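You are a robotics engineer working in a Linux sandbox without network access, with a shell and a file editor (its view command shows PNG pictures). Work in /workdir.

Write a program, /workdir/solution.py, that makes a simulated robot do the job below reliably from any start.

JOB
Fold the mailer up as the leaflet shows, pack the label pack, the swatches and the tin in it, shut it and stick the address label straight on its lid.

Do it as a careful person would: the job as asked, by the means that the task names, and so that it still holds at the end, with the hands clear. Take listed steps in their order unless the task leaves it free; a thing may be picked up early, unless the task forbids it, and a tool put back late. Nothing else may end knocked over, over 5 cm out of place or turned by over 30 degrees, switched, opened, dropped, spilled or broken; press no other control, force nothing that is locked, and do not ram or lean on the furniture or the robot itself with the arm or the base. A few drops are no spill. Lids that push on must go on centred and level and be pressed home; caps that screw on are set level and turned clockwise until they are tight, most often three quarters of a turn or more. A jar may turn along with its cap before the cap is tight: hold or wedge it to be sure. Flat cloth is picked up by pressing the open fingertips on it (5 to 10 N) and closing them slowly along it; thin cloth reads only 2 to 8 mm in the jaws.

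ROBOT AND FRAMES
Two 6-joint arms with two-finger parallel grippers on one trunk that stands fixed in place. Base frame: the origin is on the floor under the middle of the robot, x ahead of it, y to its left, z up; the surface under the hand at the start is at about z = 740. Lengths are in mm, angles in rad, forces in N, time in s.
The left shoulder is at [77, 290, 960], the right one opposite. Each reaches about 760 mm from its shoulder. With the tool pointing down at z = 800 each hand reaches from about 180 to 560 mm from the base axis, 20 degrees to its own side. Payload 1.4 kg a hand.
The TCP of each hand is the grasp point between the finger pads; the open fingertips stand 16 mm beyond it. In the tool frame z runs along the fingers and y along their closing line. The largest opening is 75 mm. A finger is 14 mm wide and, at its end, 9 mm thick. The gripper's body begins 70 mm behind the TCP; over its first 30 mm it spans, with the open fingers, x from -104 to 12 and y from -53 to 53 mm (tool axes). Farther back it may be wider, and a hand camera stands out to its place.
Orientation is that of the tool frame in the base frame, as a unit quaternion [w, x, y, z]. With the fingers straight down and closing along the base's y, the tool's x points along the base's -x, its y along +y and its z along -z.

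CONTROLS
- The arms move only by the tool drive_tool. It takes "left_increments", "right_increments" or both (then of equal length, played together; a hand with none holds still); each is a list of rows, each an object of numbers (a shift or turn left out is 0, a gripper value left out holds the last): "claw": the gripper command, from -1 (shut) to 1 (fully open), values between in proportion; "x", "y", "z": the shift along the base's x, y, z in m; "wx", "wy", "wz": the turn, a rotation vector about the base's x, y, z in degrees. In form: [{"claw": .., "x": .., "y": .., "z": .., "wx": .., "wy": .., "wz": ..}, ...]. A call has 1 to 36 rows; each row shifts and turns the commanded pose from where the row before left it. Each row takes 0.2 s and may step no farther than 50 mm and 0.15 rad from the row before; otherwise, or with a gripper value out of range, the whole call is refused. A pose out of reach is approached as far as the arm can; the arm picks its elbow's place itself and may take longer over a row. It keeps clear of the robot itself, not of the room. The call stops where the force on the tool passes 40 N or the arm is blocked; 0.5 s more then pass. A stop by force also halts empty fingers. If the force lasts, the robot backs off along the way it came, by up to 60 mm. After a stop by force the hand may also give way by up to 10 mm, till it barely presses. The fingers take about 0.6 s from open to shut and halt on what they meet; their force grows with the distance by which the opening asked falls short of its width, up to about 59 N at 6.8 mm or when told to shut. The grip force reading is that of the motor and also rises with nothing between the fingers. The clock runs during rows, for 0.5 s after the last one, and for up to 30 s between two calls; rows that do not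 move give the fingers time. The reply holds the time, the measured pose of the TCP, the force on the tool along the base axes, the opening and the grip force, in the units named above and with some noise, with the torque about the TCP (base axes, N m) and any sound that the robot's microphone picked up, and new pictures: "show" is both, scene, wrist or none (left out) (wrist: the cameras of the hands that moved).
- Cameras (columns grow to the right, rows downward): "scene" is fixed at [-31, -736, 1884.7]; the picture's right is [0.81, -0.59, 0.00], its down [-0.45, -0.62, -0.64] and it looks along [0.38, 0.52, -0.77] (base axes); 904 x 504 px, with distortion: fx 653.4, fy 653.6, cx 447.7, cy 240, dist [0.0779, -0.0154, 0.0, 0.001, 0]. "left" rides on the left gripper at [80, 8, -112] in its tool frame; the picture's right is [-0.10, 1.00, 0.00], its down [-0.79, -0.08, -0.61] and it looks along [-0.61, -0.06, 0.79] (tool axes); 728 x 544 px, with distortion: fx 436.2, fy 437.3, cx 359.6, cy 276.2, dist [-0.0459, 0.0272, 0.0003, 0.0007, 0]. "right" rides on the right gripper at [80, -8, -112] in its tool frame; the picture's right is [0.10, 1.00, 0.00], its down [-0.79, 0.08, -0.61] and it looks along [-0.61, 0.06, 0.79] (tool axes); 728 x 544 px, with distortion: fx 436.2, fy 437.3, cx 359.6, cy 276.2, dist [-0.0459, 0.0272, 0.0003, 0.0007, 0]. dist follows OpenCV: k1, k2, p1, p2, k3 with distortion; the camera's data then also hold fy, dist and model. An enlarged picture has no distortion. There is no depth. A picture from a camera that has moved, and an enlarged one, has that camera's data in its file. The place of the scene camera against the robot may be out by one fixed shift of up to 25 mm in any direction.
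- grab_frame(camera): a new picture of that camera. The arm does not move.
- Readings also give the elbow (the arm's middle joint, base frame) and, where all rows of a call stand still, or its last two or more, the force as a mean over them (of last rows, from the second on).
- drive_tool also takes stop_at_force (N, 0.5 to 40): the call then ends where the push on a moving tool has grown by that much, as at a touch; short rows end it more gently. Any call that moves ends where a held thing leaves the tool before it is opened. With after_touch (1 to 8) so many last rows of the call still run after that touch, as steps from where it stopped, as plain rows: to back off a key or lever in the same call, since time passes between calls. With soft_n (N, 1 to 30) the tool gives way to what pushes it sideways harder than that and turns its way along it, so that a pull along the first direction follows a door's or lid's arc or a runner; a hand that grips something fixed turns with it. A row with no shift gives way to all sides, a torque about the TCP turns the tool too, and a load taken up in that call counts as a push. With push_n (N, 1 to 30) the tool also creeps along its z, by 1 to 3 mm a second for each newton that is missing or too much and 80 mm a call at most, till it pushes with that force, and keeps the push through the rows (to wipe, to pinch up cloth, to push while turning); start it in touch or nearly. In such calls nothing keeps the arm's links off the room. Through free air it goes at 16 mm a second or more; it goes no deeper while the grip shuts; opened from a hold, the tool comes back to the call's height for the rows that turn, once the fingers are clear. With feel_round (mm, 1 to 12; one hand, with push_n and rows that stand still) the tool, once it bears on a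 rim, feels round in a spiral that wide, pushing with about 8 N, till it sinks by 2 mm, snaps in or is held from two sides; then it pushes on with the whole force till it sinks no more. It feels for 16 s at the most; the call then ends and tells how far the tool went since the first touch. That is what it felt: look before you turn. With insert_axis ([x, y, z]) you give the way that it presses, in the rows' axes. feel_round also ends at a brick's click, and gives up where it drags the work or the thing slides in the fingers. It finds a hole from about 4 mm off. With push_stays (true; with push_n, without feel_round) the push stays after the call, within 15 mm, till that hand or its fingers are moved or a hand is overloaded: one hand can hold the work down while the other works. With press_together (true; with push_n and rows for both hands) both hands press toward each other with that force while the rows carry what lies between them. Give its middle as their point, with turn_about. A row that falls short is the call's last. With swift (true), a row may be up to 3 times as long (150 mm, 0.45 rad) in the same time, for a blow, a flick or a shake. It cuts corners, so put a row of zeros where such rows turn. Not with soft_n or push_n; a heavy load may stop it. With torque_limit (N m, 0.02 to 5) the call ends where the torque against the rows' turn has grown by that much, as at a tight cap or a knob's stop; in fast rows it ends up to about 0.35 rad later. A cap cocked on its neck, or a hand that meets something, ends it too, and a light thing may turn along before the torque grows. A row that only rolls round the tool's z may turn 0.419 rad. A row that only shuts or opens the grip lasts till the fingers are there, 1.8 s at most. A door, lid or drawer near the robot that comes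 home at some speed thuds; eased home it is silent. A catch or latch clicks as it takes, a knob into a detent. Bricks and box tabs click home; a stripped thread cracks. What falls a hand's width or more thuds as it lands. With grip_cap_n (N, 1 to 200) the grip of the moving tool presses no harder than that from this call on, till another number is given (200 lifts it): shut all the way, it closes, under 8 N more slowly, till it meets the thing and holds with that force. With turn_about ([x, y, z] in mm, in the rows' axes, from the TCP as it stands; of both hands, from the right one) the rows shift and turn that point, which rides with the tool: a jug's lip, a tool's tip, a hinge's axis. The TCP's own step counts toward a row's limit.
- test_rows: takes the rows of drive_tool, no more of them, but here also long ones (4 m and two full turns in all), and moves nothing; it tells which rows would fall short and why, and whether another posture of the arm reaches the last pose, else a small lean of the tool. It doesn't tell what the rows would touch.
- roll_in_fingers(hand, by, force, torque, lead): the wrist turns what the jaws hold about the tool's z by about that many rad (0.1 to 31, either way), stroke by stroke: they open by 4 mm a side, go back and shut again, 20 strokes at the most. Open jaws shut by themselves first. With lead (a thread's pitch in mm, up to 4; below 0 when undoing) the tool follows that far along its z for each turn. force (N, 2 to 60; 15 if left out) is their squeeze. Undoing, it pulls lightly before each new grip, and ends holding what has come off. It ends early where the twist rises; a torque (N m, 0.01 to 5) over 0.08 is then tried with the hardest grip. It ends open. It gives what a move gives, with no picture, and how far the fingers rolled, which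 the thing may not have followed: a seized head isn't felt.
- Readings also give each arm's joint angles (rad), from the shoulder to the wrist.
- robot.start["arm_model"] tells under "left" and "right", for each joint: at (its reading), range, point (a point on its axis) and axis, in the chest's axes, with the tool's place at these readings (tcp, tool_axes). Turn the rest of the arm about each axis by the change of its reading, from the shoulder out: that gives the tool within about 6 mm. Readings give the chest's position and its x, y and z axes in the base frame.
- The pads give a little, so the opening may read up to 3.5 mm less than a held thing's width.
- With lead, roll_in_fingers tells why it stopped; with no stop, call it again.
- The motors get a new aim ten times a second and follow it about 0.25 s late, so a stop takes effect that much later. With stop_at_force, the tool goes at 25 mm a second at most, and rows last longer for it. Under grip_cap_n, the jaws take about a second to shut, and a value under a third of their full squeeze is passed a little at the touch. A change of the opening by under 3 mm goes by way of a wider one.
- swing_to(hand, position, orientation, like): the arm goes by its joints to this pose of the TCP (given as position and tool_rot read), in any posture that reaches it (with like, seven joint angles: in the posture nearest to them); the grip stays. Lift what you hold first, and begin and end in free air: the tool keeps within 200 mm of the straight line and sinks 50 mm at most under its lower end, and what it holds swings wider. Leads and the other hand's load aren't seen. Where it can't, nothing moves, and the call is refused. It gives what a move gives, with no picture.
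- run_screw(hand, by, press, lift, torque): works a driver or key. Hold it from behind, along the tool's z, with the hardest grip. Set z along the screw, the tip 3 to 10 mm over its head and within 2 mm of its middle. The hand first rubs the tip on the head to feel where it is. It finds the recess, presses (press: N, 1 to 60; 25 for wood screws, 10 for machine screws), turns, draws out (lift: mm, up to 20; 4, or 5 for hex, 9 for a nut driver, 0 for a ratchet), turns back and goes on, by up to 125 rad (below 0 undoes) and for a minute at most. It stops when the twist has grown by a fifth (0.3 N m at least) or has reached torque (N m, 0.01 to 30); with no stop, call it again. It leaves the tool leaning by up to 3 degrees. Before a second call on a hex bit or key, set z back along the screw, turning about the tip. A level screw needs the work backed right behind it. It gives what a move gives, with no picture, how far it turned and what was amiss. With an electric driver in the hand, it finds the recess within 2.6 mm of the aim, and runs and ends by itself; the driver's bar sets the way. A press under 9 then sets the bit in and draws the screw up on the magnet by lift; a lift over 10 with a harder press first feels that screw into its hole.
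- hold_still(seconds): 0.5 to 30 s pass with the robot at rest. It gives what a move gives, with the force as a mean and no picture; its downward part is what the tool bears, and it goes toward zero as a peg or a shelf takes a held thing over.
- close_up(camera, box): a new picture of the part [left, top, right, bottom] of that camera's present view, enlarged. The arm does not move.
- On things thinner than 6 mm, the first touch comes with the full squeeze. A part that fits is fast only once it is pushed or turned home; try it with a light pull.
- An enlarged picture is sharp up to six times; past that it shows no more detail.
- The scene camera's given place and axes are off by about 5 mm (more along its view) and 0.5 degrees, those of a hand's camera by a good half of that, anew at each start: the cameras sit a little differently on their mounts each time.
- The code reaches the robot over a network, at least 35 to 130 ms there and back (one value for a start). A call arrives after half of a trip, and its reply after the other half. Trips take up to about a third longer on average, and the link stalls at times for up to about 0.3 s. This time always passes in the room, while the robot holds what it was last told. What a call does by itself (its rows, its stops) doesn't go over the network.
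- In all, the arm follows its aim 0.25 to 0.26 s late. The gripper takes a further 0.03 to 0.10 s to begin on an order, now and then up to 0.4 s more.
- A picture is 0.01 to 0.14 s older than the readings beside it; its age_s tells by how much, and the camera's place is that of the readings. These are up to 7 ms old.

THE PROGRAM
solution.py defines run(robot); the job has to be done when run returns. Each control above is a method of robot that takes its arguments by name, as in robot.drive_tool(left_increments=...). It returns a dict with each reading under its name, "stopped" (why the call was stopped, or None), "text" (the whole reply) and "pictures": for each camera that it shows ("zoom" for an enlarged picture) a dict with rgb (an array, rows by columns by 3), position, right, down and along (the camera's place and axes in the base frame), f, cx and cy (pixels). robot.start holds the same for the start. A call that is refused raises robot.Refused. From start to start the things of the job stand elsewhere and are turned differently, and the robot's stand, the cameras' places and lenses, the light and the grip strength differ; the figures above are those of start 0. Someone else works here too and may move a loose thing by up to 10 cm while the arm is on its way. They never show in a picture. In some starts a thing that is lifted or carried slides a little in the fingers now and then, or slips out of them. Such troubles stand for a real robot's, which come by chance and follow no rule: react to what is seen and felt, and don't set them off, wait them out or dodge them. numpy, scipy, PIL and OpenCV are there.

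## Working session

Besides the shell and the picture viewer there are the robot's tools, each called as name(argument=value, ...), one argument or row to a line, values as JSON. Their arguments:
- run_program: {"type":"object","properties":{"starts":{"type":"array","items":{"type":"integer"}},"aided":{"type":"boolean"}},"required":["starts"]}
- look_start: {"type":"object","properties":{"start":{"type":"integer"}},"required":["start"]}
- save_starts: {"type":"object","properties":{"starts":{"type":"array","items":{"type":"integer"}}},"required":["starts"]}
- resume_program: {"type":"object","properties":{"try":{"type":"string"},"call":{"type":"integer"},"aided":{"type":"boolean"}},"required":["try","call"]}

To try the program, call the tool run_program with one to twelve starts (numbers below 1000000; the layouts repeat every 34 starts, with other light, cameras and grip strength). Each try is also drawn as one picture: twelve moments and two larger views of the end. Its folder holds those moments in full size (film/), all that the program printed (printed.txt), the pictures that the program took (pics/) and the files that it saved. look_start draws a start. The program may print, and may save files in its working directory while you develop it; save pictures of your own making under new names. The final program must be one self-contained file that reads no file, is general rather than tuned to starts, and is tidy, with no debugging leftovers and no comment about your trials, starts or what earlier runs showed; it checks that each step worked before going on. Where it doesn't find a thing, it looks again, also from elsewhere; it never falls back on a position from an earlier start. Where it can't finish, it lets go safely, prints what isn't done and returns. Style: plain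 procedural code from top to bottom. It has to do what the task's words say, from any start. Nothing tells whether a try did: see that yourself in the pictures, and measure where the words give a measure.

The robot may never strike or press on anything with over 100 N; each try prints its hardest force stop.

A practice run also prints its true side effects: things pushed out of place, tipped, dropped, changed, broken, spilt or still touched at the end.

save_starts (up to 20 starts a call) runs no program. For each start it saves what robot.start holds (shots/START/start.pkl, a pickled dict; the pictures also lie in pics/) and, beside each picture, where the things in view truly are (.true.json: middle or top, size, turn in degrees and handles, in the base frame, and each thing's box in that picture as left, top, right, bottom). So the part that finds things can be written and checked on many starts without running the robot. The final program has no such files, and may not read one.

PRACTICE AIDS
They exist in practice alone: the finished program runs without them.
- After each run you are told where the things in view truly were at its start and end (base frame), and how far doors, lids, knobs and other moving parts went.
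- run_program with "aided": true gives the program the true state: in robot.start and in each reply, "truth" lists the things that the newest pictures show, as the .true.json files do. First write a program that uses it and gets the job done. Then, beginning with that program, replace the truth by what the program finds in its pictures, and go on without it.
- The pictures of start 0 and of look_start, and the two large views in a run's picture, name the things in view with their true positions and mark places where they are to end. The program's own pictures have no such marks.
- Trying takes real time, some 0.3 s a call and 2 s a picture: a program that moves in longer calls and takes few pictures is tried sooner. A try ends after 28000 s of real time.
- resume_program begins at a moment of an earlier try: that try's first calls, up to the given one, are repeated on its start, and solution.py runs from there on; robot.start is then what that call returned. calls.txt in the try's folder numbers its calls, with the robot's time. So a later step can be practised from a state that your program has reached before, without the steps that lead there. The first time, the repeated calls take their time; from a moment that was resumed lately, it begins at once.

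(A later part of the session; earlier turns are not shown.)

run_program(
  starts=[68,71,73,75,76,81,82,85],
  aided=true,
)

```text
start 68: the program ran to its end; ended at 1120 s after 654 calls; force stops 1, the hardest at 40 N; side effects: none; picture: runs/095_start68/film.png
truly, at the start (base frame, mm): mailer middle [450.0, 24.0, 741.0], turned 167.0 degrees; label pack middle [448.0, 242.0, 748.0], turned 98.0 degrees; mailer inside top [449.0, 20.0, 743.0], turned 167.0 degrees; swatches middle [414.0, 346.0, 748.0], turned -128.0 degrees; tin middle [407.0, -391.0, 748.0], turned 54.0 degrees; address label middle [615.0, -348.0, 815.0], turned -60.0 degrees; mailer right front ear middle [352.0, 138.0, 741.0], turned to -0.0 degrees (shut 90.0, open 0.0); mailer right wall top middle [289.0, 61.0, 741.0], turned to -0.0 degrees (shut 90.0, open 0.0); mailer right outer wall middle [323.0, 53.0, 741.0], turned to -0.0 degrees (shut 90.0, open 0.0); mailer right inner wall middle [256.0, 68.0, 741.0], turned to -0.0 degrees (shut 90.0, open 0.0); mailer lid middle [410.0, -151.0, 741.0], turned to -0.0 degrees (shut 90.0, open 0.0); mailer right lid wing middle [303.0, -127.0, 741.0], turned to 0.0 degrees (shut 90.0, open 0.0); mailer tuck flap middle [392.0, -234.0, 741.0], turned to -0.0 degrees (shut 90.0, open 0.0); mailer back wall middle [430.0, -64.0, 741.0], turned to -0.0 degrees (shut 90.0, open 0.0); mailer right back ear middle [312.0, -36.0, 741.0], turned to 0.0 degrees (shut 90.0, open 0.0); mailer front wall middle [470.0, 112.0, 741.0], turned to 0.0 degrees (shut 90.0, open 0.0)
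truly, at the end (base frame, mm): mailer middle [386.0, -6.0, 741.0], turned -94.0 degrees; label pack middle [383.0, 53.0, 751.0], turned -6.0 degrees; mailer inside top [390.0, -7.0, 743.0], turned -94.0 degrees; swatches middle [383.0, -10.0, 751.0], turned 176.0 degrees; tin middle [391.0, -69.0, 751.0], turned 157.0 degrees; address label middle [615.0, -348.0, 815.0], turned -60.0 degrees; mailer right lid wing middle [431.0, -111.0, 863.0], turned to 52.1 degrees (shut 90.0, open 0.0); mailer left lid wing middle [444.0, 91.0, 863.0], turned to 52.1 degrees (shut 90.0, open 0.0); mailer right wall top middle [380.0, -101.0, 805.0], turned to 83.7 degrees (shut 90.0, open 0.0); mailer left wall top middle [392.0, 89.0, 805.0], turned to 83.5 degrees (shut 90.0, open 0.0); mailer right outer wall middle [380.0, -105.0, 773.0], turned to 89.6 degrees (shut 90.0, open 0.0); mailer left outer wall middle [393.0, 92.0, 773.0], turned to 89.6 degrees (shut 90.0, open 0.0); mailer right inner wall middle [380.0, -98.0, 774.0], turned to 95.6 degrees (shut 90.0, open 0.0); mailer left inner wall middle [392.0, 85.0, 774.0], turned to 95.8 degrees (shut 90.0, open 0.0); mailer right back ear middle [416.0, -104.0, 774.0], turned to 89.7 degrees (shut 90.0, open 0.0); mailer left back ear middle [428.0, 86.0, 774.0], turned to 89.7 degrees (shut 90.0, open 0.0)
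truly, parts that move: mailer right front ear turns from 90 (shut) to 0 (open) degrees: -0 at the start, -61.2 to 172 on the way, 89.5 at the end; mailer right wall top turns from 90 (shut) to 0 (open) degrees: -0 at the start, -0.3 to 85 on the way, 83.7 at the end; mailer right outer wall turns from 90 (shut) to 0 (open) degrees: -0 at the start, -0.2 to 90.5 on the way, 89.6 at the end; mailer right inner wall turns from 90 (shut) to 0 (open) degrees: -0 at the start, -0 to 131.5 on the way, 95.6 at the end; mailer lid turns from 90 (shut) to 0 (open) degrees: -0 at the start, -9.4 to 29.1 on the way, 3 at the end; mailer right lid wing turns from 90 (shut) to 0 (open) degrees: 0 at the start, -3.8 to 92.3 on the way, 52.1 at the end; mailer tuck flap turns from 90 (shut) to 0 (open) degrees: -0 at the start, -0.4 to 166 on the way, 97.5 at the end; mailer back wall turns from 90 (shut) to 0 (open) degrees: -0 at the start, -0.1 to 92.3 on the way, 83.7 at the end

start 71: the program ran to its end; ended at 1243 s after 725 calls; force stops 0; side effects: none; picture: runs/095_start71/film.png
truly, at the start (base frame, mm): mailer middle [464.0, -72.0, 741.0], turned 20.0 degrees; label pack middle [337.0, 272.0, 748.0], turned -124.0 degrees; mailer inside top [462.0, -68.0, 743.0], turned 20.0 degrees; swatches middle [443.0, 329.0, 748.0], turned 133.0 degrees; tin middle [315.0, -261.0, 748.0], turned -34.0 degrees; address label middle [486.0, -433.0, 815.0], turned -78.0 degrees; mailer left front ear middle [380.0, -197.0, 741.0], turned to -0.0 degrees (shut 90.0, open 0.0); mailer left wall top middle [309.0, -128.0, 741.0], turned to 0.0 degrees (shut 90.0, open 0.0); mailer left outer wall middle [342.0, -116.0, 741.0], turned to -0.0 degrees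 (shut 90.0, open 0.0); mailer left inner wall middle [277.0, -140.0, 741.0], turned to 0.0 degrees (shut 90.0, open 0.0); mailer front wall middle [495.0, -157.0, 741.0], turned to 0.0 degrees (shut 90.0, open 0.0); mailer left back ear middle [319.0, -29.0, 741.0], turned to 0.0 degrees (shut 90.0, open 0.0); mailer left lid wing middle [299.0, 60.0, 741.0], turned to 0.0 degrees (shut 90.0, open 0.0); mailer tuck flap middle [373.0, 177.0, 741.0], turned to -0.0 degrees (shut 90.0, open 0.0); mailer lid middle [403.0, 97.0, 741.0], turned to -0.0 degrees (shut 90.0, open 0.0); mailer back wall middle [433.0, 13.0, 741.0], turned to -0.0 degrees (shut 90.0, open 0.0)
truly, at the end (base frame, mm): mailer middle [430.0, -16.0, 741.0], turned -76.0 degrees; address label middle [437.0, -35.0, 804.0], turned -77.0 degrees; mailer right wall top middle [453.0, -108.0, 805.0], turned to 81.3 degrees (shut 90.0, open 0.0); mailer right front ear middle [420.0, -116.0, 772.0], turned to 89.5 degrees (shut 90.0, open 0.0); mailer left wall top middle [407.0, 76.0, 805.0], turned to 78.0 degrees (shut 90.0, open 0.0); mailer right outer wall middle [453.0, -112.0, 773.0], turned to 89.6 degrees (shut 90.0, open 0.0); mailer right inner wall middle [452.0, -105.0, 775.0], turned to 97.9 degrees (shut 90.0, open 0.0); mailer right lid wing middle [453.0, -100.0, 779.0], turned to 89.0 degrees (shut 90.0, open 0.0); mailer left outer wall middle [406.0, 80.0, 773.0], turned to 89.7 degrees (shut 90.0, open 0.0); label feeder middle [516.0, -426.0, 777.0], turned -78.0 degrees; mailer left inner wall middle [408.0, 73.0, 775.0], turned to 101.6 degrees (shut 90.0, open 0.0); mailer right back ear middle [485.0, -100.0, 772.0], turned to 89.5 degrees (shut 90.0, open 0.0); mailer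 front wall middle [372.0, -30.0, 773.0], turned to 89.3 degrees (shut 90.0, open 0.0); mailer tuck flap middle [376.0, -29.0, 772.0], turned to 86.8 degrees (shut 90.0, open 0.0); mailer lid middle [432.0, -15.0, 802.0], turned to 93.0 degrees (shut 90.0, open 0.0); mailer back wall middle [488.0, -2.0, 773.0], turned to 89.3 degrees (shut 90.0, open 0.0)
truly, parts that move: mailer left front ear turns from 90 (shut) to 0 (open) degrees: -0 at the start, -66.2 to 168.6 on the way, 89.5 at the end; mailer left wall top turns from 90 (shut) to 0 (open) degrees: 0 at the start, 0 to 82.9 on the way, 78 at the end; mailer left outer wall turns from 90 (shut) to 0 (open) degrees: -0 at the start, -0.1 to 90.4 on the way, 89.7 at the end; mailer left inner wall turns from 90 (shut) to 0 (open) degrees: 0 at the start, -0.1 to 128.6 on the way, 101.6 at the end; mailer front wall turns from 90 (shut) to 0 (open) degrees: 0 at the start, 0 to 157.6 on the way, 89.3 at the end; mailer left back ear turns from 90 (shut) to 0 (open) degrees: 0 at the start, 0 to 172 on the way, 89.5 at the end; mailer left lid wing turns from 90 (shut) to 0 (open) degrees: 0 at the start, -3.1 to 89.9 on the way, 88.6 at the end; mailer tuck flap turns from 90 (shut) to 0 (open) degrees: -0 at the start, -0 to 155.5 on the way, 86.8 at the end

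start 73: the program ran to its end; ended at 1257 s after 751 calls; force stops 0; side effects: none; picture: runs/095_start73/film.png
truly, at the start (base frame, mm): mailer middle [421.0, 37.0, 741.0], turned -116.0 degrees; label pack middle [383.0, 343.0, 748.0], turned -179.0 degrees; mailer inside top [424.0, 35.0, 743.0], turned -116.0 degrees; swatches middle [301.0, 245.0, 748.0], turned 50.0 degrees; tin middle [462.0, -504.0, 748.0], turned -39.0 degrees; address label middle [517.0, -293.0, 815.0], turned -109.0 degrees; mailer front wall middle [339.0, 76.0, 741.0], turned to 0.0 degrees (shut 90.0, open 0.0); mailer left front ear middle [394.0, 185.0, 741.0], turned to -0.0 degrees (shut 90.0, open 0.0); mailer right front ear middle [287.0, -33.0, 741.0], turned to -0.0 degrees (shut 90.0, open 0.0); mailer left outer wall middle [478.0, 153.0, 741.0], turned to -0.0 degrees (shut 90.0, open 0.0); mailer left wall top middle [493.0, 185.0, 741.0], turned to 0.0 degrees (shut 90.0, open 0.0); mailer right outer wall middle [364.0, -80.0, 741.0], turned to -0.0 degrees (shut 90.0, open 0.0); mailer left inner wall middle [508.0, 216.0, 741.0], turned to 0.0 degrees (shut 90.0, open 0.0); mailer back wall middle [502.0, -3.0, 741.0], turned to -0.0 degrees (shut 90.0, open 0.0); mailer right wall top middle [348.0, -112.0, 741.0], turned to 0.0 degrees (shut 90.0, open 0.0); mailer left back ear middle [554.0, 106.0, 741.0], turned to 0.0 degrees (shut 90.0, open 0.0)
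truly, at the end (base frame, mm): mailer middle [430.0, -15.0, 741.0], turned -76.0 degrees; address label middle [436.0, -31.0, 804.0], turned -76.0 degrees; mailer right wall top middle [453.0, -108.0, 805.0], turned to 78.5 degrees (shut 90.0, open 0.0); mailer right front ear middle [421.0, -116.0, 772.0], turned to 89.5 degrees (shut 90.0, open 0.0); mailer left wall top middle [407.0, 77.0, 805.0], turned to 80.0 degrees (shut 90.0, open 0.0); mailer right outer wall middle [454.0, -111.0, 773.0], turned to 89.7 degrees (shut 90.0, open 0.0); label feeder middle [546.0, -303.0, 777.0], turned -109.0 degrees; mailer right inner wall middle [452.0, -104.0, 775.0], turned to 100.9 degrees (shut 90.0, open 0.0); mailer right lid wing middle [454.0, -99.0, 779.0], turned to 88.8 degrees (shut 90.0, open 0.0); mailer left outer wall middle [406.0, 80.0, 773.0], turned to 89.6 degrees (shut 90.0, open 0.0); mailer left inner wall middle [408.0, 73.0, 775.0], turned to 99.2 degrees (shut 90.0, open 0.0); mailer right back ear middle [486.0, -100.0, 772.0], turned to 89.5 degrees (shut 90.0, open 0.0); mailer front wall middle [372.0, -30.0, 773.0], turned to 89.0 degrees (shut 90.0, open 0.0); mailer tuck flap middle [377.0, -29.0, 772.0], turned to 86.0 degrees (shut 90.0, open 0.0); mailer lid middle [433.0, -15.0, 802.0], turned to 93.4 degrees (shut 90.0, open 0.0); mailer back wall middle [488.0, -1.0, 773.0], turned to 88.6 degrees (shut 90.0, open 0.0)
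truly, parts that move: mailer front wall turns from 90 (shut) to 0 (open) degrees: 0 at the start, 0 to 157.3 on the way, 89 at the end; mailer left front ear turns from 90 (shut) to 0 (open) degrees: -0 at the start, -59.4 to 171.4 on the way, 89.5 at the end; mailer right front ear turns from 90 (shut) to 0 (open) degrees: -0 at the start, -65.4 to 172 on the way, 89.5 at the end; mailer left outer wall turns from 90 (shut) to 0 (open) degrees: -0 at the start, -0.2 to 90.4 on the way, 89.6 at the end; mailer left wall top turns from 90 (shut) to 0 (open) degrees: 0 at the start, -0.2 to 82.8 on the way, 80 at the end; mailer right outer wall turns from 90 (shut) to 0 (open) degrees: -0 at the start, -0.1 to 90.5 on the way, 89.7 at the end; mailer left inner wall turns from 90 (shut) to 0 (open) degrees: 0 at the start, -0.5 to 124.6 on the way, 99.2 at the end; mailer back wall turns from 90 (shut) to 0 (open) degrees: -0 at the start, -0.1 to 92.3 on the way, 88.6 at the end

start 75: the program ran to its end; ended at 633 s after 256 calls; force stops 0; side effects: none; picture: runs/095_start75/film.png
truly, at the start (base frame, mm): mailer middle [362.0, -96.0, 741.0], turned -94.0 degrees; label pack middle [389.0, 230.0, 748.0], turned -74.0 degrees; mailer inside top [366.0, -96.0, 743.0], turned -94.0 degrees; swatches middle [363.0, 394.0, 748.0], turned -22.0 degrees; tin middle [265.0, -374.0, 748.0], turned 79.0 degrees; address label middle [540.0, -438.0, 815.0], turned -63.0 degrees; mailer right outer wall middle [353.0, -226.0, 741.0], turned to -0.0 degrees (shut 90.0, open 0.0); mailer right wall top middle [351.0, -260.0, 741.0], turned to 0.0 degrees (shut 90.0, open 0.0); mailer right front ear middle [265.0, -210.0, 741.0], turned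 to -0.0 degrees (shut 90.0, open 0.0); mailer right inner wall middle [348.0, -295.0, 741.0], turned to 0.0 degrees (shut 90.0, open 0.0); mailer right back ear middle [443.0, -223.0, 741.0], turned to 0.0 degrees (shut 90.0, open 0.0); mailer front wall middle [272.0, -89.0, 741.0], turned to 0.0 degrees (shut 90.0, open 0.0); mailer left front ear middle [282.0, 31.0, 741.0], turned to -0.0 degrees (shut 90.0, open 0.0); mailer back wall middle [453.0, -102.0, 741.0], turned to -0.0 degrees (shut 90.0, open 0.0); mailer left wall top middle [374.0, 69.0, 741.0], turned to 0.0 degrees (shut 90.0, open 0.0); mailer left inner wall middle [377.0, 103.0, 741.0], turned to 0.0 degrees (shut 90.0, open 0.0)
truly, at the end (base frame, mm): mailer middle [372.0, -74.0, 742.0], turned -179.0 degrees; label pack middle [415.0, 285.0, 748.0], turned -73.0 degrees; mailer inside top [372.0, -78.0, 743.0], turned -179.0 degrees; swatches middle [363.0, 394.0, 748.0], turned -22.0 degrees; tin middle [327.0, -435.0, 748.0], turned 109.0 degrees; address label middle [540.0, -438.0, 815.0], turned -63.0 degrees; mailer lid middle [375.0, -253.0, 742.0], turned to -0.0 degrees (shut 90.0, open 0.0); mailer tuck flap middle [377.0, -339.0, 742.0], turned to 0.5 degrees (shut 90.0, open 0.0); mailer right lid wing middle [265.0, -256.0, 742.0], turned to 0.4 degrees (shut 90.0, open 0.0); mailer back wall middle [373.0, -165.0, 742.0], turned to 0.0 degrees (shut 90.0, open 0.0); mailer right back ear middle [252.0, -166.0, 742.0], turned to 0.3 degrees (shut 90.0, open 0.0); mailer left lid wing middle [485.0, -252.0, 742.0], turned to 0.5 degrees (shut 90.0, open 0.0); mailer left back ear middle [494.0, -161.0, 742.0], turned to 0.4 degrees (shut 90.0, open 0.0); mailer right outer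 wall middle [242.0, -77.0, 742.0], turned to 0.1 degrees (shut 90.0, open 0.0); label feeder middle [567.0, -424.0, 777.0], turned -63.0 degrees; leaflet middle [637.0, 264.0, 873.0], turned -84.0 degrees
truly, parts that move: mailer right outer wall turns from 90 (shut) to 0 (open) degrees: -0 at the start, -0 to 0.2 on the way, 0.1 at the end; mailer right wall top turns from 90 (shut) to 0 (open) degrees: 0 at the start, -0.1 to 0 on the way, -0.1 at the end; mailer right front ear turns from 90 (shut) to 0 (open) degrees: -0 at the start, -0 to 0.4 on the way, 0.4 at the end; mailer right inner wall turns from 90 (shut) to 0 (open) degrees: 0 at the start, -0.1 to 0 on the way, -0.1 at the end; mailer right back ear turns from 90 (shut) to 0 (open) degrees: 0 at the start, 0 to 0.3 on the way, 0.3 at the end; mailer front wall turns from 90 (shut) to 0 (open) degrees: 0 at the start, -0.1 to 1 on the way, 0 at the end; mailer left front ear turns from 90 (shut) to 0 (open) degrees: -0 at the start, -0 to 1 on the way, 0.7 at the end; mailer back wall turns from 90 (shut) to 0 (open) degrees: -0 at the start, -0.1 to -0 on the way, 0 at the end

start 76: the program ran to its end; ended at 1482 s after 827 calls; force stops 0; side effects: none; picture: runs/095_start76/film.png
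truly, at the start (base frame, mm): mailer middle [421.0, -64.0, 741.0], turned -151.0 degrees; label pack middle [375.0, 299.0, 748.0], turned -24.0 degrees; mailer inside top [423.0, -68.0, 743.0], turned -151.0 degrees; swatches middle [365.0, 408.0, 748.0], turned 129.0 degrees; tin middle [386.0, -478.0, 748.0], turned -133.0 degrees; address label middle [575.0, -426.0, 815.0], turned -95.0 degrees; mailer right front ear middle [272.0, -45.0, 741.0], turned to -0.0 degrees (shut 90.0, open 0.0); mailer right back ear middle [358.0, -201.0, 741.0], turned to 0.0 degrees (shut 90.0, open 0.0); mailer front wall middle [377.0, 15.0, 741.0], turned to 0.0 degrees (shut 90.0, open 0.0); mailer right wall top middle [277.0, -144.0, 741.0], turned to 0.0 degrees (shut 90.0, open 0.0); mailer right outer wall middle [307.0, -127.0, 741.0], turned to -0.0 degrees (shut 90.0, open 0.0); mailer right lid wing middle [412.0, -275.0, 741.0], turned to 0.0 degrees (shut 90.0, open 0.0); mailer right inner wall middle [247.0, -161.0, 741.0], turned to 0.0 degrees (shut 90.0, open 0.0); mailer back wall middle [465.0, -143.0, 741.0], turned to -0.0 degrees (shut 90.0, open 0.0); mailer lid middle [508.0, -221.0, 741.0], turned to -0.0 degrees (shut 90.0, open 0.0); mailer left front ear middle [484.0, 73.0, 741.0], turned to -0.0 degrees (shut 90.0, open 0.0)
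truly, at the end (base frame, mm): mailer middle [436.0, -14.0, 741.0], turned -75.0 degrees; address label middle [446.0, -34.0, 804.0], turned -75.0 degrees; mailer right wall top middle [461.0, -106.0, 805.0], turned to 78.8 degrees (shut 90.0, open 0.0); mailer right front ear middle [428.0, -115.0, 772.0], turned to 89.5 degrees (shut 90.0, open 0.0); mailer left wall top middle [411.0, 77.0, 805.0], turned to 78.0 degrees (shut 90.0, open 0.0); mailer right outer wall middle [462.0, -110.0, 773.0], turned to 89.7 degrees (shut 90.0, open 0.0); mailer right inner wall middle [460.0, -103.0, 775.0], turned to 101.4 degrees (shut 90.0, open 0.0); mailer right lid wing middle [462.0, -99.0, 779.0], turned to 87.9 degrees (shut 90.0, open 0.0); mailer left outer wall middle [411.0, 81.0, 773.0], turned to 89.7 degrees (shut 90.0, open 0.0); mailer left inner wall middle [412.0, 74.0, 775.0], turned to 102.2 degrees (shut 90.0, open 0.0); mailer right back ear middle [493.0, -98.0, 772.0], turned to 89.5 degrees (shut 90.0, open 0.0); mailer front wall middle [378.0, -30.0, 773.0], turned to 88.2 degrees (shut 90.0, open 0.0); mailer tuck flap middle [386.0, -28.0, 772.0], turned to 92.4 degrees (shut 90.0, open 0.0); mailer lid middle [439.0, -14.0, 802.0], turned to 93.1 degrees (shut 90.0, open 0.0); label feeder middle [605.0, -429.0, 777.0], turned -95.0 degrees; mailer back wall middle [494.0, 1.0, 773.0], turned to 89.2 degrees (shut 90.0, open 0.0)
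truly, parts that move: mailer right front ear turns from 90 (shut) to 0 (open) degrees: -0 at the start, -62.7 to 171.6 on the way, 89.5 at the end; mailer right back ear turns from 90 (shut) to 0 (open) degrees: 0 at the start, 0 to 172 on the way, 89.5 at the end; mailer front wall turns from 90 (shut) to 0 (open) degrees: 0 at the start, 0 to 156.3 on the way, 88.2 at the end; mailer right wall top turns from 90 (shut) to 0 (open) degrees: 0 at the start, -0.8 to 84.2 on the way, 78.8 at the end; mailer right outer wall turns from 90 (shut) to 0 (open) degrees: -0 at the start, -0.1 to 90.5 on the way, 89.7 at the end; mailer right lid wing turns from 90 (shut) to 0 (open) degrees: 0 at the start, -2.7 to 89 on the way, 87.9 at the end; mailer right inner wall turns from 90 (shut) to 0 (open) degrees: 0 at the start, -0.1 to 131 on the way, 101.4 at the end; mailer back wall turns from 90 (shut) to 0 (open) degrees: -0 at the start, -0.1 to 92.3 on the way, 89.2 at the end

start 81: the program ran to its end; ended at 1205 s after 740 calls; force stops 0; side effects: none; picture: runs/095_start81/film.png
truly, at the start (base frame, mm): mailer middle [475.0, 42.0, 741.0], turned 99.0 degrees; label pack middle [368.0, 338.0, 748.0], turned 8.0 degrees; mailer inside top [471.0, 42.0, 743.0], turned 99.0 degrees; swatches middle [490.0, 406.0, 748.0], turned 56.0 degrees; tin middle [364.0, -236.0, 748.0], turned -159.0 degrees; address label middle [497.0, -323.0, 815.0], turned -114.0 degrees; mailer left lid wing middle [315.0, -96.0, 741.0], turned to 0.0 degrees (shut 90.0, open 0.0); mailer right back ear middle [367.0, 147.0, 741.0], turned to 0.0 degrees (shut 90.0, open 0.0); mailer right wall top middle [448.0, 205.0, 741.0], turned to 0.0 degrees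 (shut 90.0, open 0.0); mailer right lid wing middle [279.0, 122.0, 741.0], turned to 0.0 degrees (shut 90.0, open 0.0); mailer right outer wall middle [454.0, 171.0, 741.0], turned to -0.0 degrees (shut 90.0, open 0.0); mailer right inner wall middle [442.0, 239.0, 741.0], turned to 0.0 degrees (shut 90.0, open 0.0); mailer left back ear middle [406.0, -92.0, 741.0], turned to 0.0 degrees (shut 90.0, open 0.0); mailer lid middle [297.0, 13.0, 741.0], turned to -0.0 degrees (shut 90.0, open 0.0); mailer tuck flap middle [213.0, 0.0, 741.0], turned to -0.0 degrees (shut 90.0, open 0.0); mailer back wall middle [385.0, 28.0, 741.0], turned to -0.0 degrees (shut 90.0, open 0.0)
truly, at the end (base frame, mm): mailer middle [444.0, -19.0, 741.0], turned -78.0 degrees; address label middle [455.0, -37.0, 804.0], turned -79.0 degrees; label feeder middle [525.0, -335.0, 777.0], turned -114.0 degrees; mailer right wall top middle [463.0, -112.0, 805.0], turned to 83.0 degrees (shut 90.0, open 0.0); mailer right front ear middle [431.0, -119.0, 772.0], turned to 89.5 degrees (shut 90.0, open 0.0); mailer left wall top middle [425.0, 74.0, 805.0], turned to 78.6 degrees (shut 90.0, open 0.0); mailer right outer wall middle [464.0, -116.0, 773.0], turned to 89.6 degrees (shut 90.0, open 0.0); mailer right inner wall middle [462.0, -109.0, 774.0], turned to 96.4 degrees (shut 90.0, open 0.0); mailer left outer wall middle [424.0, 77.0, 773.0], turned to 89.7 degrees (shut 90.0, open 0.0); mailer right lid wing middle [470.0, -103.0, 779.0], turned to 89.0 degrees (shut 90.0, open 0.0); mailer left inner wall middle [425.0, 71.0, 775.0], turned to 101.5 degrees (shut 90.0, open 0.0); mailer left back ear middle [460.0, 81.0, 774.0], turned to 89.5 degrees (shut 90.0, open 0.0);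 mailer right back ear middle [498.0, -105.0, 774.0], turned to 89.5 degrees (shut 90.0, open 0.0); mailer front wall middle [386.0, -31.0, 773.0], turned to 89.3 degrees (shut 90.0, open 0.0); mailer tuck flap middle [393.0, -30.0, 772.0], turned to 80.6 degrees (shut 90.0, open 0.0); mailer lid middle [452.0, -18.0, 802.0], turned to 98.2 degrees (shut 90.0, open 0.0)
truly, parts that move: mailer left lid wing turns from 90 (shut) to 0 (open) degrees: 0 at the start, -2.8 to 90.4 on the way, 88.1 at the end; mailer right back ear turns from 90 (shut) to 0 (open) degrees: 0 at the start, 0 to 172 on the way, 89.5 at the end; mailer right wall top turns from 90 (shut) to 0 (open) degrees: 0 at the start, -0.2 to 87.6 on the way, 83 at the end; mailer right lid wing turns from 90 (shut) to 0 (open) degrees: 0 at the start, -1.7 to 95 on the way, 89 at the end; mailer right outer wall turns from 90 (shut) to 0 (open) degrees: -0 at the start, -0.2 to 90.5 on the way, 89.6 at the end; mailer right inner wall turns from 90 (shut) to 0 (open) degrees: 0 at the start, -0.1 to 134.2 on the way, 96.4 at the end; mailer left back ear turns from 90 (shut) to 0 (open) degrees: 0 at the start, 0 to 172 on the way, 89.5 at the end; mailer lid turns from 90 (shut) to 0 (open) degrees: -0 at the start, -7.9 to 98.5 on the way, 98.2 at the end

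start 82: the program ran to its end; ended at 1200 s after 686 calls; force stops 0; side effects: none; picture: runs/095_start82/film.png
truly, at the start (base frame, mm): mailer middle [562.0, -14.0, 741.0], turned 98.0 degrees; label pack middle [472.0, 346.0, 748.0], turned -95.0 degrees; mailer inside top [558.0, -15.0, 743.0], turned 98.0 degrees; swatches middle [386.0, 224.0, 748.0], turned -103.0 degrees; tin middle [358.0, -366.0, 748.0], turned 155.0 degrees; address label middle [536.0, -476.0, 815.0], turned -71.0 degrees; mailer left lid wing middle [400.0, -150.0, 741.0], turned to 0.0 degrees (shut 90.0, open 0.0); mailer left back ear middle [492.0, -147.0, 741.0], turned to 0.0 degrees (shut 90.0, open 0.0); mailer right lid wing middle [368.0, 68.0, 741.0], turned to 0.0 degrees (shut 90.0, open 0.0); mailer lid middle [385.0, -41.0, 741.0], turned to -0.0 degrees (shut 90.0, open 0.0); mailer tuck flap middle [300.0, -53.0, 741.0], turned to -0.0 degrees (shut 90.0, open 0.0); mailer back wall middle [472.0, -28.0, 741.0], turned to -0.0 degrees (shut 90.0, open 0.0); mailer right back ear middle [456.0, 92.0, 741.0], turned to 0.0 degrees (shut 90.0, open 0.0); mailer left wall top middle [586.0, -177.0, 741.0], turned to 0.0 degrees (shut 90.0, open 0.0); mailer left inner wall middle [591.0, -211.0, 741.0], turned to 0.0 degrees (shut 90.0, open 0.0); mailer left outer wall middle [581.0, -143.0, 741.0], turned to -0.0 degrees (shut 90.0, open 0.0)
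truly, at the end (base frame, mm): mailer middle [432.0, -8.0, 741.0], turned -76.0 degrees; address label middle [445.0, -29.0, 804.0], turned -76.0 degrees; mailer right wall top middle [455.0, -100.0, 805.0], turned to 81.0 degrees (shut 90.0, open 0.0); mailer left wall top middle [409.0, 84.0, 805.0], turned to 81.9 degrees (shut 90.0, open 0.0); mailer right front ear middle [423.0, -108.0, 772.0], turned to 89.5 degrees (shut 90.0, open 0.0); mailer right outer wall middle [456.0, -104.0, 773.0], turned to 89.7 degrees (shut 90.0, open 0.0); mailer left outer wall middle [408.0, 87.0, 773.0], turned to 89.6 degrees (shut 90.0, open 0.0); mailer right inner wall middle [454.0, -97.0, 775.0], turned to 99.3 degrees (shut 90.0, open 0.0); mailer left inner wall middle [410.0, 81.0, 774.0], turned to 97.4 degrees (shut 90.0, open 0.0); mailer right lid wing middle [460.0, -92.0, 779.0], turned to 87.9 degrees (shut 90.0, open 0.0); mailer left back ear middle [443.0, 93.0, 774.0], turned to 89.5 degrees (shut 90.0, open 0.0); mailer right back ear middle [489.0, -92.0, 774.0], turned to 89.6 degrees (shut 90.0, open 0.0); mailer front wall middle [374.0, -22.0, 773.0], turned to 89.7 degrees (shut 90.0, open 0.0); mailer tuck flap middle [380.0, -21.0, 772.0], turned to 81.8 degrees (shut 90.0, open 0.0); mailer lid middle [439.0, -6.0, 802.0], turned to 97.1 degrees (shut 90.0, open 0.0); label feeder middle [565.0, -466.0, 777.0], turned -71.0 degrees
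truly, parts that move: mailer left lid wing turns from 90 (shut) to 0 (open) degrees: 0 at the start, -3.9 to 96.5 on the way, 89 at the end; mailer left back ear turns from 90 (shut) to 0 (open) degrees: 0 at the start, 0 to 172 on the way, 89.5 at the end; mailer right lid wing turns from 90 (shut) to 0 (open) degrees: 0 at the start, -1.7 to 89.9 on the way, 87.9 at the end; mailer lid turns from 90 (shut) to 0 (open) degrees: -0 at the start, -9.4 to 98.6 on the way, 97.1 at the end; mailer tuck flap turns from 90 (shut) to 0 (open) degrees: -0 at the start, -0.2 to 154.6 on the way, 81.8 at the end; mailer back wall turns from 90 (shut) to 0 (open) degrees: -0 at the start, -0.1 to 92.3 on the way, 85.1 at the end; mailer right back ear turns from 90 (shut) to 0 (open) degrees: 0 at the start, 0 to 172 on the way, 89.6 at the end; mailer left wall top turns from 90 (shut) to 0 (open) degrees: 0 at the start, 0 to 84.6 on the way, 81.9 at the end

start 85: the program ran to its end; ended at 1234 s after 752 calls; force stops 0; side effects: none; picture: runs/095_start85/film.png
truly, at the start (base frame, mm): mailer middle [459.0, 16.0, 741.0], turned 55.0 degrees; label pack middle [425.0, 398.0, 748.0], turned -42.0 degrees; mailer inside top [456.0, 18.0, 743.0], turned 55.0 degrees; swatches middle [306.0, 317.0, 748.0], turned -153.0 degrees; tin middle [406.0, -274.0, 748.0], turned -79.0 degrees; address label middle [642.0, -398.0, 815.0], turned -62.0 degrees; mailer right lid wing middle [374.0, 209.0, 741.0], turned to 0.0 degrees (shut 90.0, open 0.0); mailer lid middle [312.0, 118.0, 741.0], turned to -0.0 degrees (shut 90.0, open 0.0); mailer right back ear middle [455.0, 166.0, 741.0], turned to 0.0 degrees (shut 90.0, open 0.0); mailer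 tuck flap middle [242.0, 166.0, 741.0], turned to -0.0 degrees (shut 90.0, open 0.0); mailer back wall middle [385.0, 67.0, 741.0], turned to -0.0 degrees (shut 90.0, open 0.0); mailer left lid wing middle [248.0, 27.0, 741.0], turned to 0.0 degrees (shut 90.0, open 0.0); mailer right outer wall middle [533.0, 123.0, 741.0], turned to -0.0 degrees (shut 90.0, open 0.0); mailer right wall top middle [553.0, 152.0, 741.0], turned to 0.0 degrees (shut 90.0, open 0.0); mailer right inner wall middle [573.0, 180.0, 741.0], turned to 0.0 degrees (shut 90.0, open 0.0); mailer left back ear middle [317.0, -33.0, 741.0], turned to 0.0 degrees (shut 90.0, open 0.0)
truly, at the end (base frame, mm): mailer middle [444.0, -7.0, 741.0], turned -77.0 degrees; address label middle [457.0, -27.0, 804.0], turned -78.0 degrees; mailer left wall top middle [423.0, 86.0, 805.0], turned to 80.7 degrees (shut 90.0, open 0.0); mailer right wall top middle [465.0, -100.0, 805.0], turned to 81.1 degrees (shut 90.0, open 0.0); mailer right front ear middle [433.0, -107.0, 772.0], turned to 89.5 degrees (shut 90.0, open 0.0); mailer left outer wall middle [423.0, 89.0, 773.0], turned to 89.6 degrees (shut 90.0, open 0.0); mailer right outer wall middle [466.0, -103.0, 773.0], turned to 89.6 degrees (shut 90.0, open 0.0); mailer left inner wall middle [424.0, 82.0, 775.0], turned to 98.5 degrees (shut 90.0, open 0.0); mailer right inner wall middle [464.0, -96.0, 775.0], turned to 98.1 degrees (shut 90.0, open 0.0); mailer right lid wing middle [469.0, -91.0, 779.0], turned to 89.0 degrees (shut 90.0, open 0.0); mailer right back ear middle [499.0, -92.0, 773.0], turned to 89.5 degrees (shut 90.0, open 0.0); mailer front wall middle [386.0, -20.0, 773.0], turned to 89.2 degrees (shut 90.0, open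 0.0); mailer tuck flap middle [392.0, -19.0, 772.0], turned to 83.6 degrees (shut 90.0, open 0.0); mailer lid middle [449.0, -6.0, 802.0], turned to 95.5 degrees (shut 90.0, open 0.0); mailer back wall middle [504.0, 7.0, 773.0], turned to 86.8 degrees (shut 90.0, open 0.0); label feeder middle [669.0, -384.0, 777.0], turned -62.0 degrees
truly, parts that move: mailer right lid wing turns from 90 (shut) to 0 (open) degrees: 0 at the start, -4.3 to 94.8 on the way, 89 at the end; mailer lid turns from 90 (shut) to 0 (open) degrees: -0 at the start, -8.4 to 97.4 on the way, 95.5 at the end; mailer right back ear turns from 90 (shut) to 0 (open) degrees: 0 at the start, 0 to 172 on the way, 89.5 at the end; mailer tuck flap turns from 90 (shut) to 0 (open) degrees: -0 at the start, -0 to 155.7 on the way, 83.6 at the end; mailer back wall turns from 90 (shut) to 0 (open) degrees: -0 at the start, -0.1 to 92.3 on the way, 86.8 at the end; mailer left lid wing turns from 90 (shut) to 0 (open) degrees: 0 at the start, -2.9 to 95.8 on the way, 89 at the end; mailer right outer wall turns from 90 (shut) to 0 (open) degrees: -0 at the start, -0.2 to 90.4 on the way, 89.6 at the end; mailer right wall top turns from 90 (shut) to 0 (open) degrees: 0 at the start, -1 to 83.7 on the way, 81.1 at the end
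```

```bash
cd /workdir; ./ov 095 2>&1 | cut -c1-220 | head -120; wc -l src/*.py
```

```text
## 68 (layout 0)
   [46 62s] survey 22 edge 252 first [400. 25.] 180 0 second [385.  0.] -94 [2, 2, 3, 3]
   [609 1046s] TROUBLE push_lid () the tuck flap does not go in
   [639 1092s] TROUBLE push_lid () the right hand cannot reach [ 559. -131. 982.]
   [645 1098s] TROUBLE push_lid () the right hand cannot reach [ 561. -133. 982.]
   [651 1110s] SAID Giving up: could not shut the lid. Not done: shut it, stick the address label on.
   [654 1120s] END F~90 B~84 L~21 T~98 lP=84 lW=52 rP=84 rW=52 box=[386, -6, 741],-94,t0
## 71 (layout 3)
   [46 65s] survey 21 edge 188 first [370. -85.] 0 50 second [365. -30.] -88 [2, 1, 1, 1]
   [695 1195s] final label 0.82 [1.5 2.2 0.1] -0.8
   [720 1235s] final label 0.82 [ 2.4 0.7 -1.3] -1.2
   [724 1240s] SAID The mailer is folded, packed, shut and labelled.
   [725 1240s] END F=89 B=89 L=93 T=87 lP=78 lW~89 rP=81 rW=89 box=[430, -16, 741],-76,t0
    label-goal [ 0.6  0.  64. ] -1.0 [62. 66.]
## 73 (layout 5)
   [46 64s] survey 21 edge 252 first [400. 105.] 180 0 second [385. 60.] -94 [1, 1, 3, 4]
   [721 1209s] final label 0.95 [-2.9 1.3 -0.2] -0.1
   [746 1249s] final label 0.96 [-2.8 0.4 -0. ] 0.1
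   [750 1254s] SAID The mailer is folded, packed, shut and labelled.
   [751 1254s] END F=89 B=89 L=93 T=86 lP=80 lW~89 rP=78 rW=89 box=[430, -15, 741],-76,t0
    label-goal [-3.7 -1.  64. ] 0.0 [62. 66.]
## 75 (layout 7)
   [46 65s] survey 19 edge 196 first [370. -55.] 180 0 second [365. -70.] -88 [2, 3, 2, 1]
   [114 205s]  ~ left hand : row 1 (row 1: the arm would meet the robot's body; short by 7.0 mm and 0.017 rad)
   [116 207s] TROUBLE pinch_front () it could not go on
   [132 254s]  ~ left hand : row 1 (row 1: the arm would meet the robot's body; short by 21.0 mm and 0.07 rad)
   [134 256s] TROUBLE pinch_front () it could not go on
   [148 297s]  ~ left hand : row 1 (row 1: the arm would meet the robot's body; short by 11.0 mm and 0.052 rad)
   [150 299s] TROUBLE pinch_front () it could not go on
   [170 354s]  ~ left hand : row 1 (row 1: the arm would meet the robot's body; short by 5.0 mm and 0.017 rad)
   [172 357s] TROUBLE pinch_front () it could not go on
   [186 405s]  ~ left hand : row 1 (row 1: the arm would meet the robot's body; short by 34.0 mm and 0.105 rad)
   [188 407s] TROUBLE pinch_front () it could not go on
   [208 471s]  ~ left hand : row 1 (row 1: the arm would meet the robot's body; short by 8.0 mm and 0.017 rad)
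   [210 473s] TROUBLE pinch_front () it could not go on
   [222 524s]  ~ left hand : row 1 (row 1: the arm would meet the robot's body; short by 44.0 mm and 0.14 rad)
   [224 526s] TROUBLE pinch_front () it could not go on
   [244 594s]  ~ left hand : row 1 (row 1: the arm would meet the robot's body; short by 13.0 mm and 0.052 rad)
   [246 597s] TROUBLE pinch_front () it could not go on
   [253 606s] SAID Giving up: could not fold the front flap. Not done: fold the mailer, pack it, shut it, stick the address label on.
   [256 633s] END box=[372, -74, 742],-179,t0
## 76 (layout 8)
   [46 62s] survey 19 edge 196 first [385. 25.] 180 0 second [365. -70.] -100 [1, 1, 2, 2]
   [279 540s]  ~ right hand : row 6 (row 6: the arm would meet the robot's body; short by 14.0 mm and 0.0 rad)
   [282 542s] TROUBLE fold_front_ear (1,) it could not go on
   [298 594s]  ~ right hand : row 6 (row 6: the arm would meet the robot's body; short by 10.0 mm and 0.0 rad)
   [301 597s] TROUBLE fold_front_ear (1,) it could not go on
   [642 1202s] TROUBLE crease_wings () the left hand cannot reach [548. 169. 914.]
   [797 1436s] final label 0.82 [ 5.7 1.9 -5.3] 0.3
   [822 1475s] final label 0.89 [ 2.7 3.4 -0.2] 0.3
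   [826 1480s] SAID The mailer is folded, packed, shut and labelled.
   [827 1480s] END F=88 B=89 L=93 T=92 lP=78 lW~88 rP=79 rW=88 box=[436, -14, 741],-75,t0
    label-goal [ 1.1  1.6 64. ] 0.0 [62. 66.]
## 81 (layout 13)
   [46 62s] survey 22 edge 240 first [385. 45.] 180 0 second [365. 50.] -94 [3, 3, 1, 2]
   [710 1158s] final label 1.0 [0.3 1.2 0.8] -0.2
   [735 1198s] final label 1.0 [ 1.5 0.5 -0. ] -0.3
   [739 1202s] SAID The mailer is folded, packed, shut and labelled.
   [740 1202s] END F=89 B~84 L=98 T=81 lP=79 lW~88 rP=83 rW=89 box=[444, -19, 741],-78,t0
    label-goal [-0.8 -1.  64. ] -1.0 [61. 66.]
## 82 (layout 14)
   [46 66s] survey 20 edge 292 first [400. 25.] 180 0 second [385. -20.] -94 [4, 3, 4, 4]
   [656 1150s] final label 0.94 [3.2 2.4 1.2] -0.3
   [681 1192s] final label 0.94 [3. 2.7 0.9] -0.4
   [685 1197s] SAID The mailer is folded, packed, shut and labelled.
   [686 1197s] END F=90 B~85 L=97 T=82 lP=82 lW~89 rP=81 rW=88 box=[432, -8, 741],-76,t0
    label-goal [ 3.8  0.3 64. ] 0.0 [61. 66.]
## 85 (layout 17)
   [46 63s] survey 21 edge 244 first [400. -25.] 0 0 second [385. -20.] -94 [3, 2, 2, 5]
   [722 1186s] final label 0.89 [ 4.6 2.2 -2.7] -1.5
   [747 1226s] final label 0.83 [0.3 3.7 3.1] -0.5
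   [751 1231s] SAID The mailer is folded, packed, shut and labelled.
   [752 1231s] END F=89 B=87 L=96 T=84 lP=81 lW~89 rP=81 rW=89 box=[444, -7, 741],-77,t0
    label-goal [ 2.3  3.1 64. ] -1.0 [62. 66.]
   351 src/a_core.py
    59 src/b_card.py
   291 src/b_vis.py
   103 src/b_wthings.py
   167 src/b_x_state.py
   176 src/c_act.py
    88 src/c_plan.py
   159 src/c_things.py
   360 src/d_fold.py
   174 src/dev.py
   160 src/e_lid.py
   177 src/f_label.py
   148 src/g_main.py
  2413 total
```

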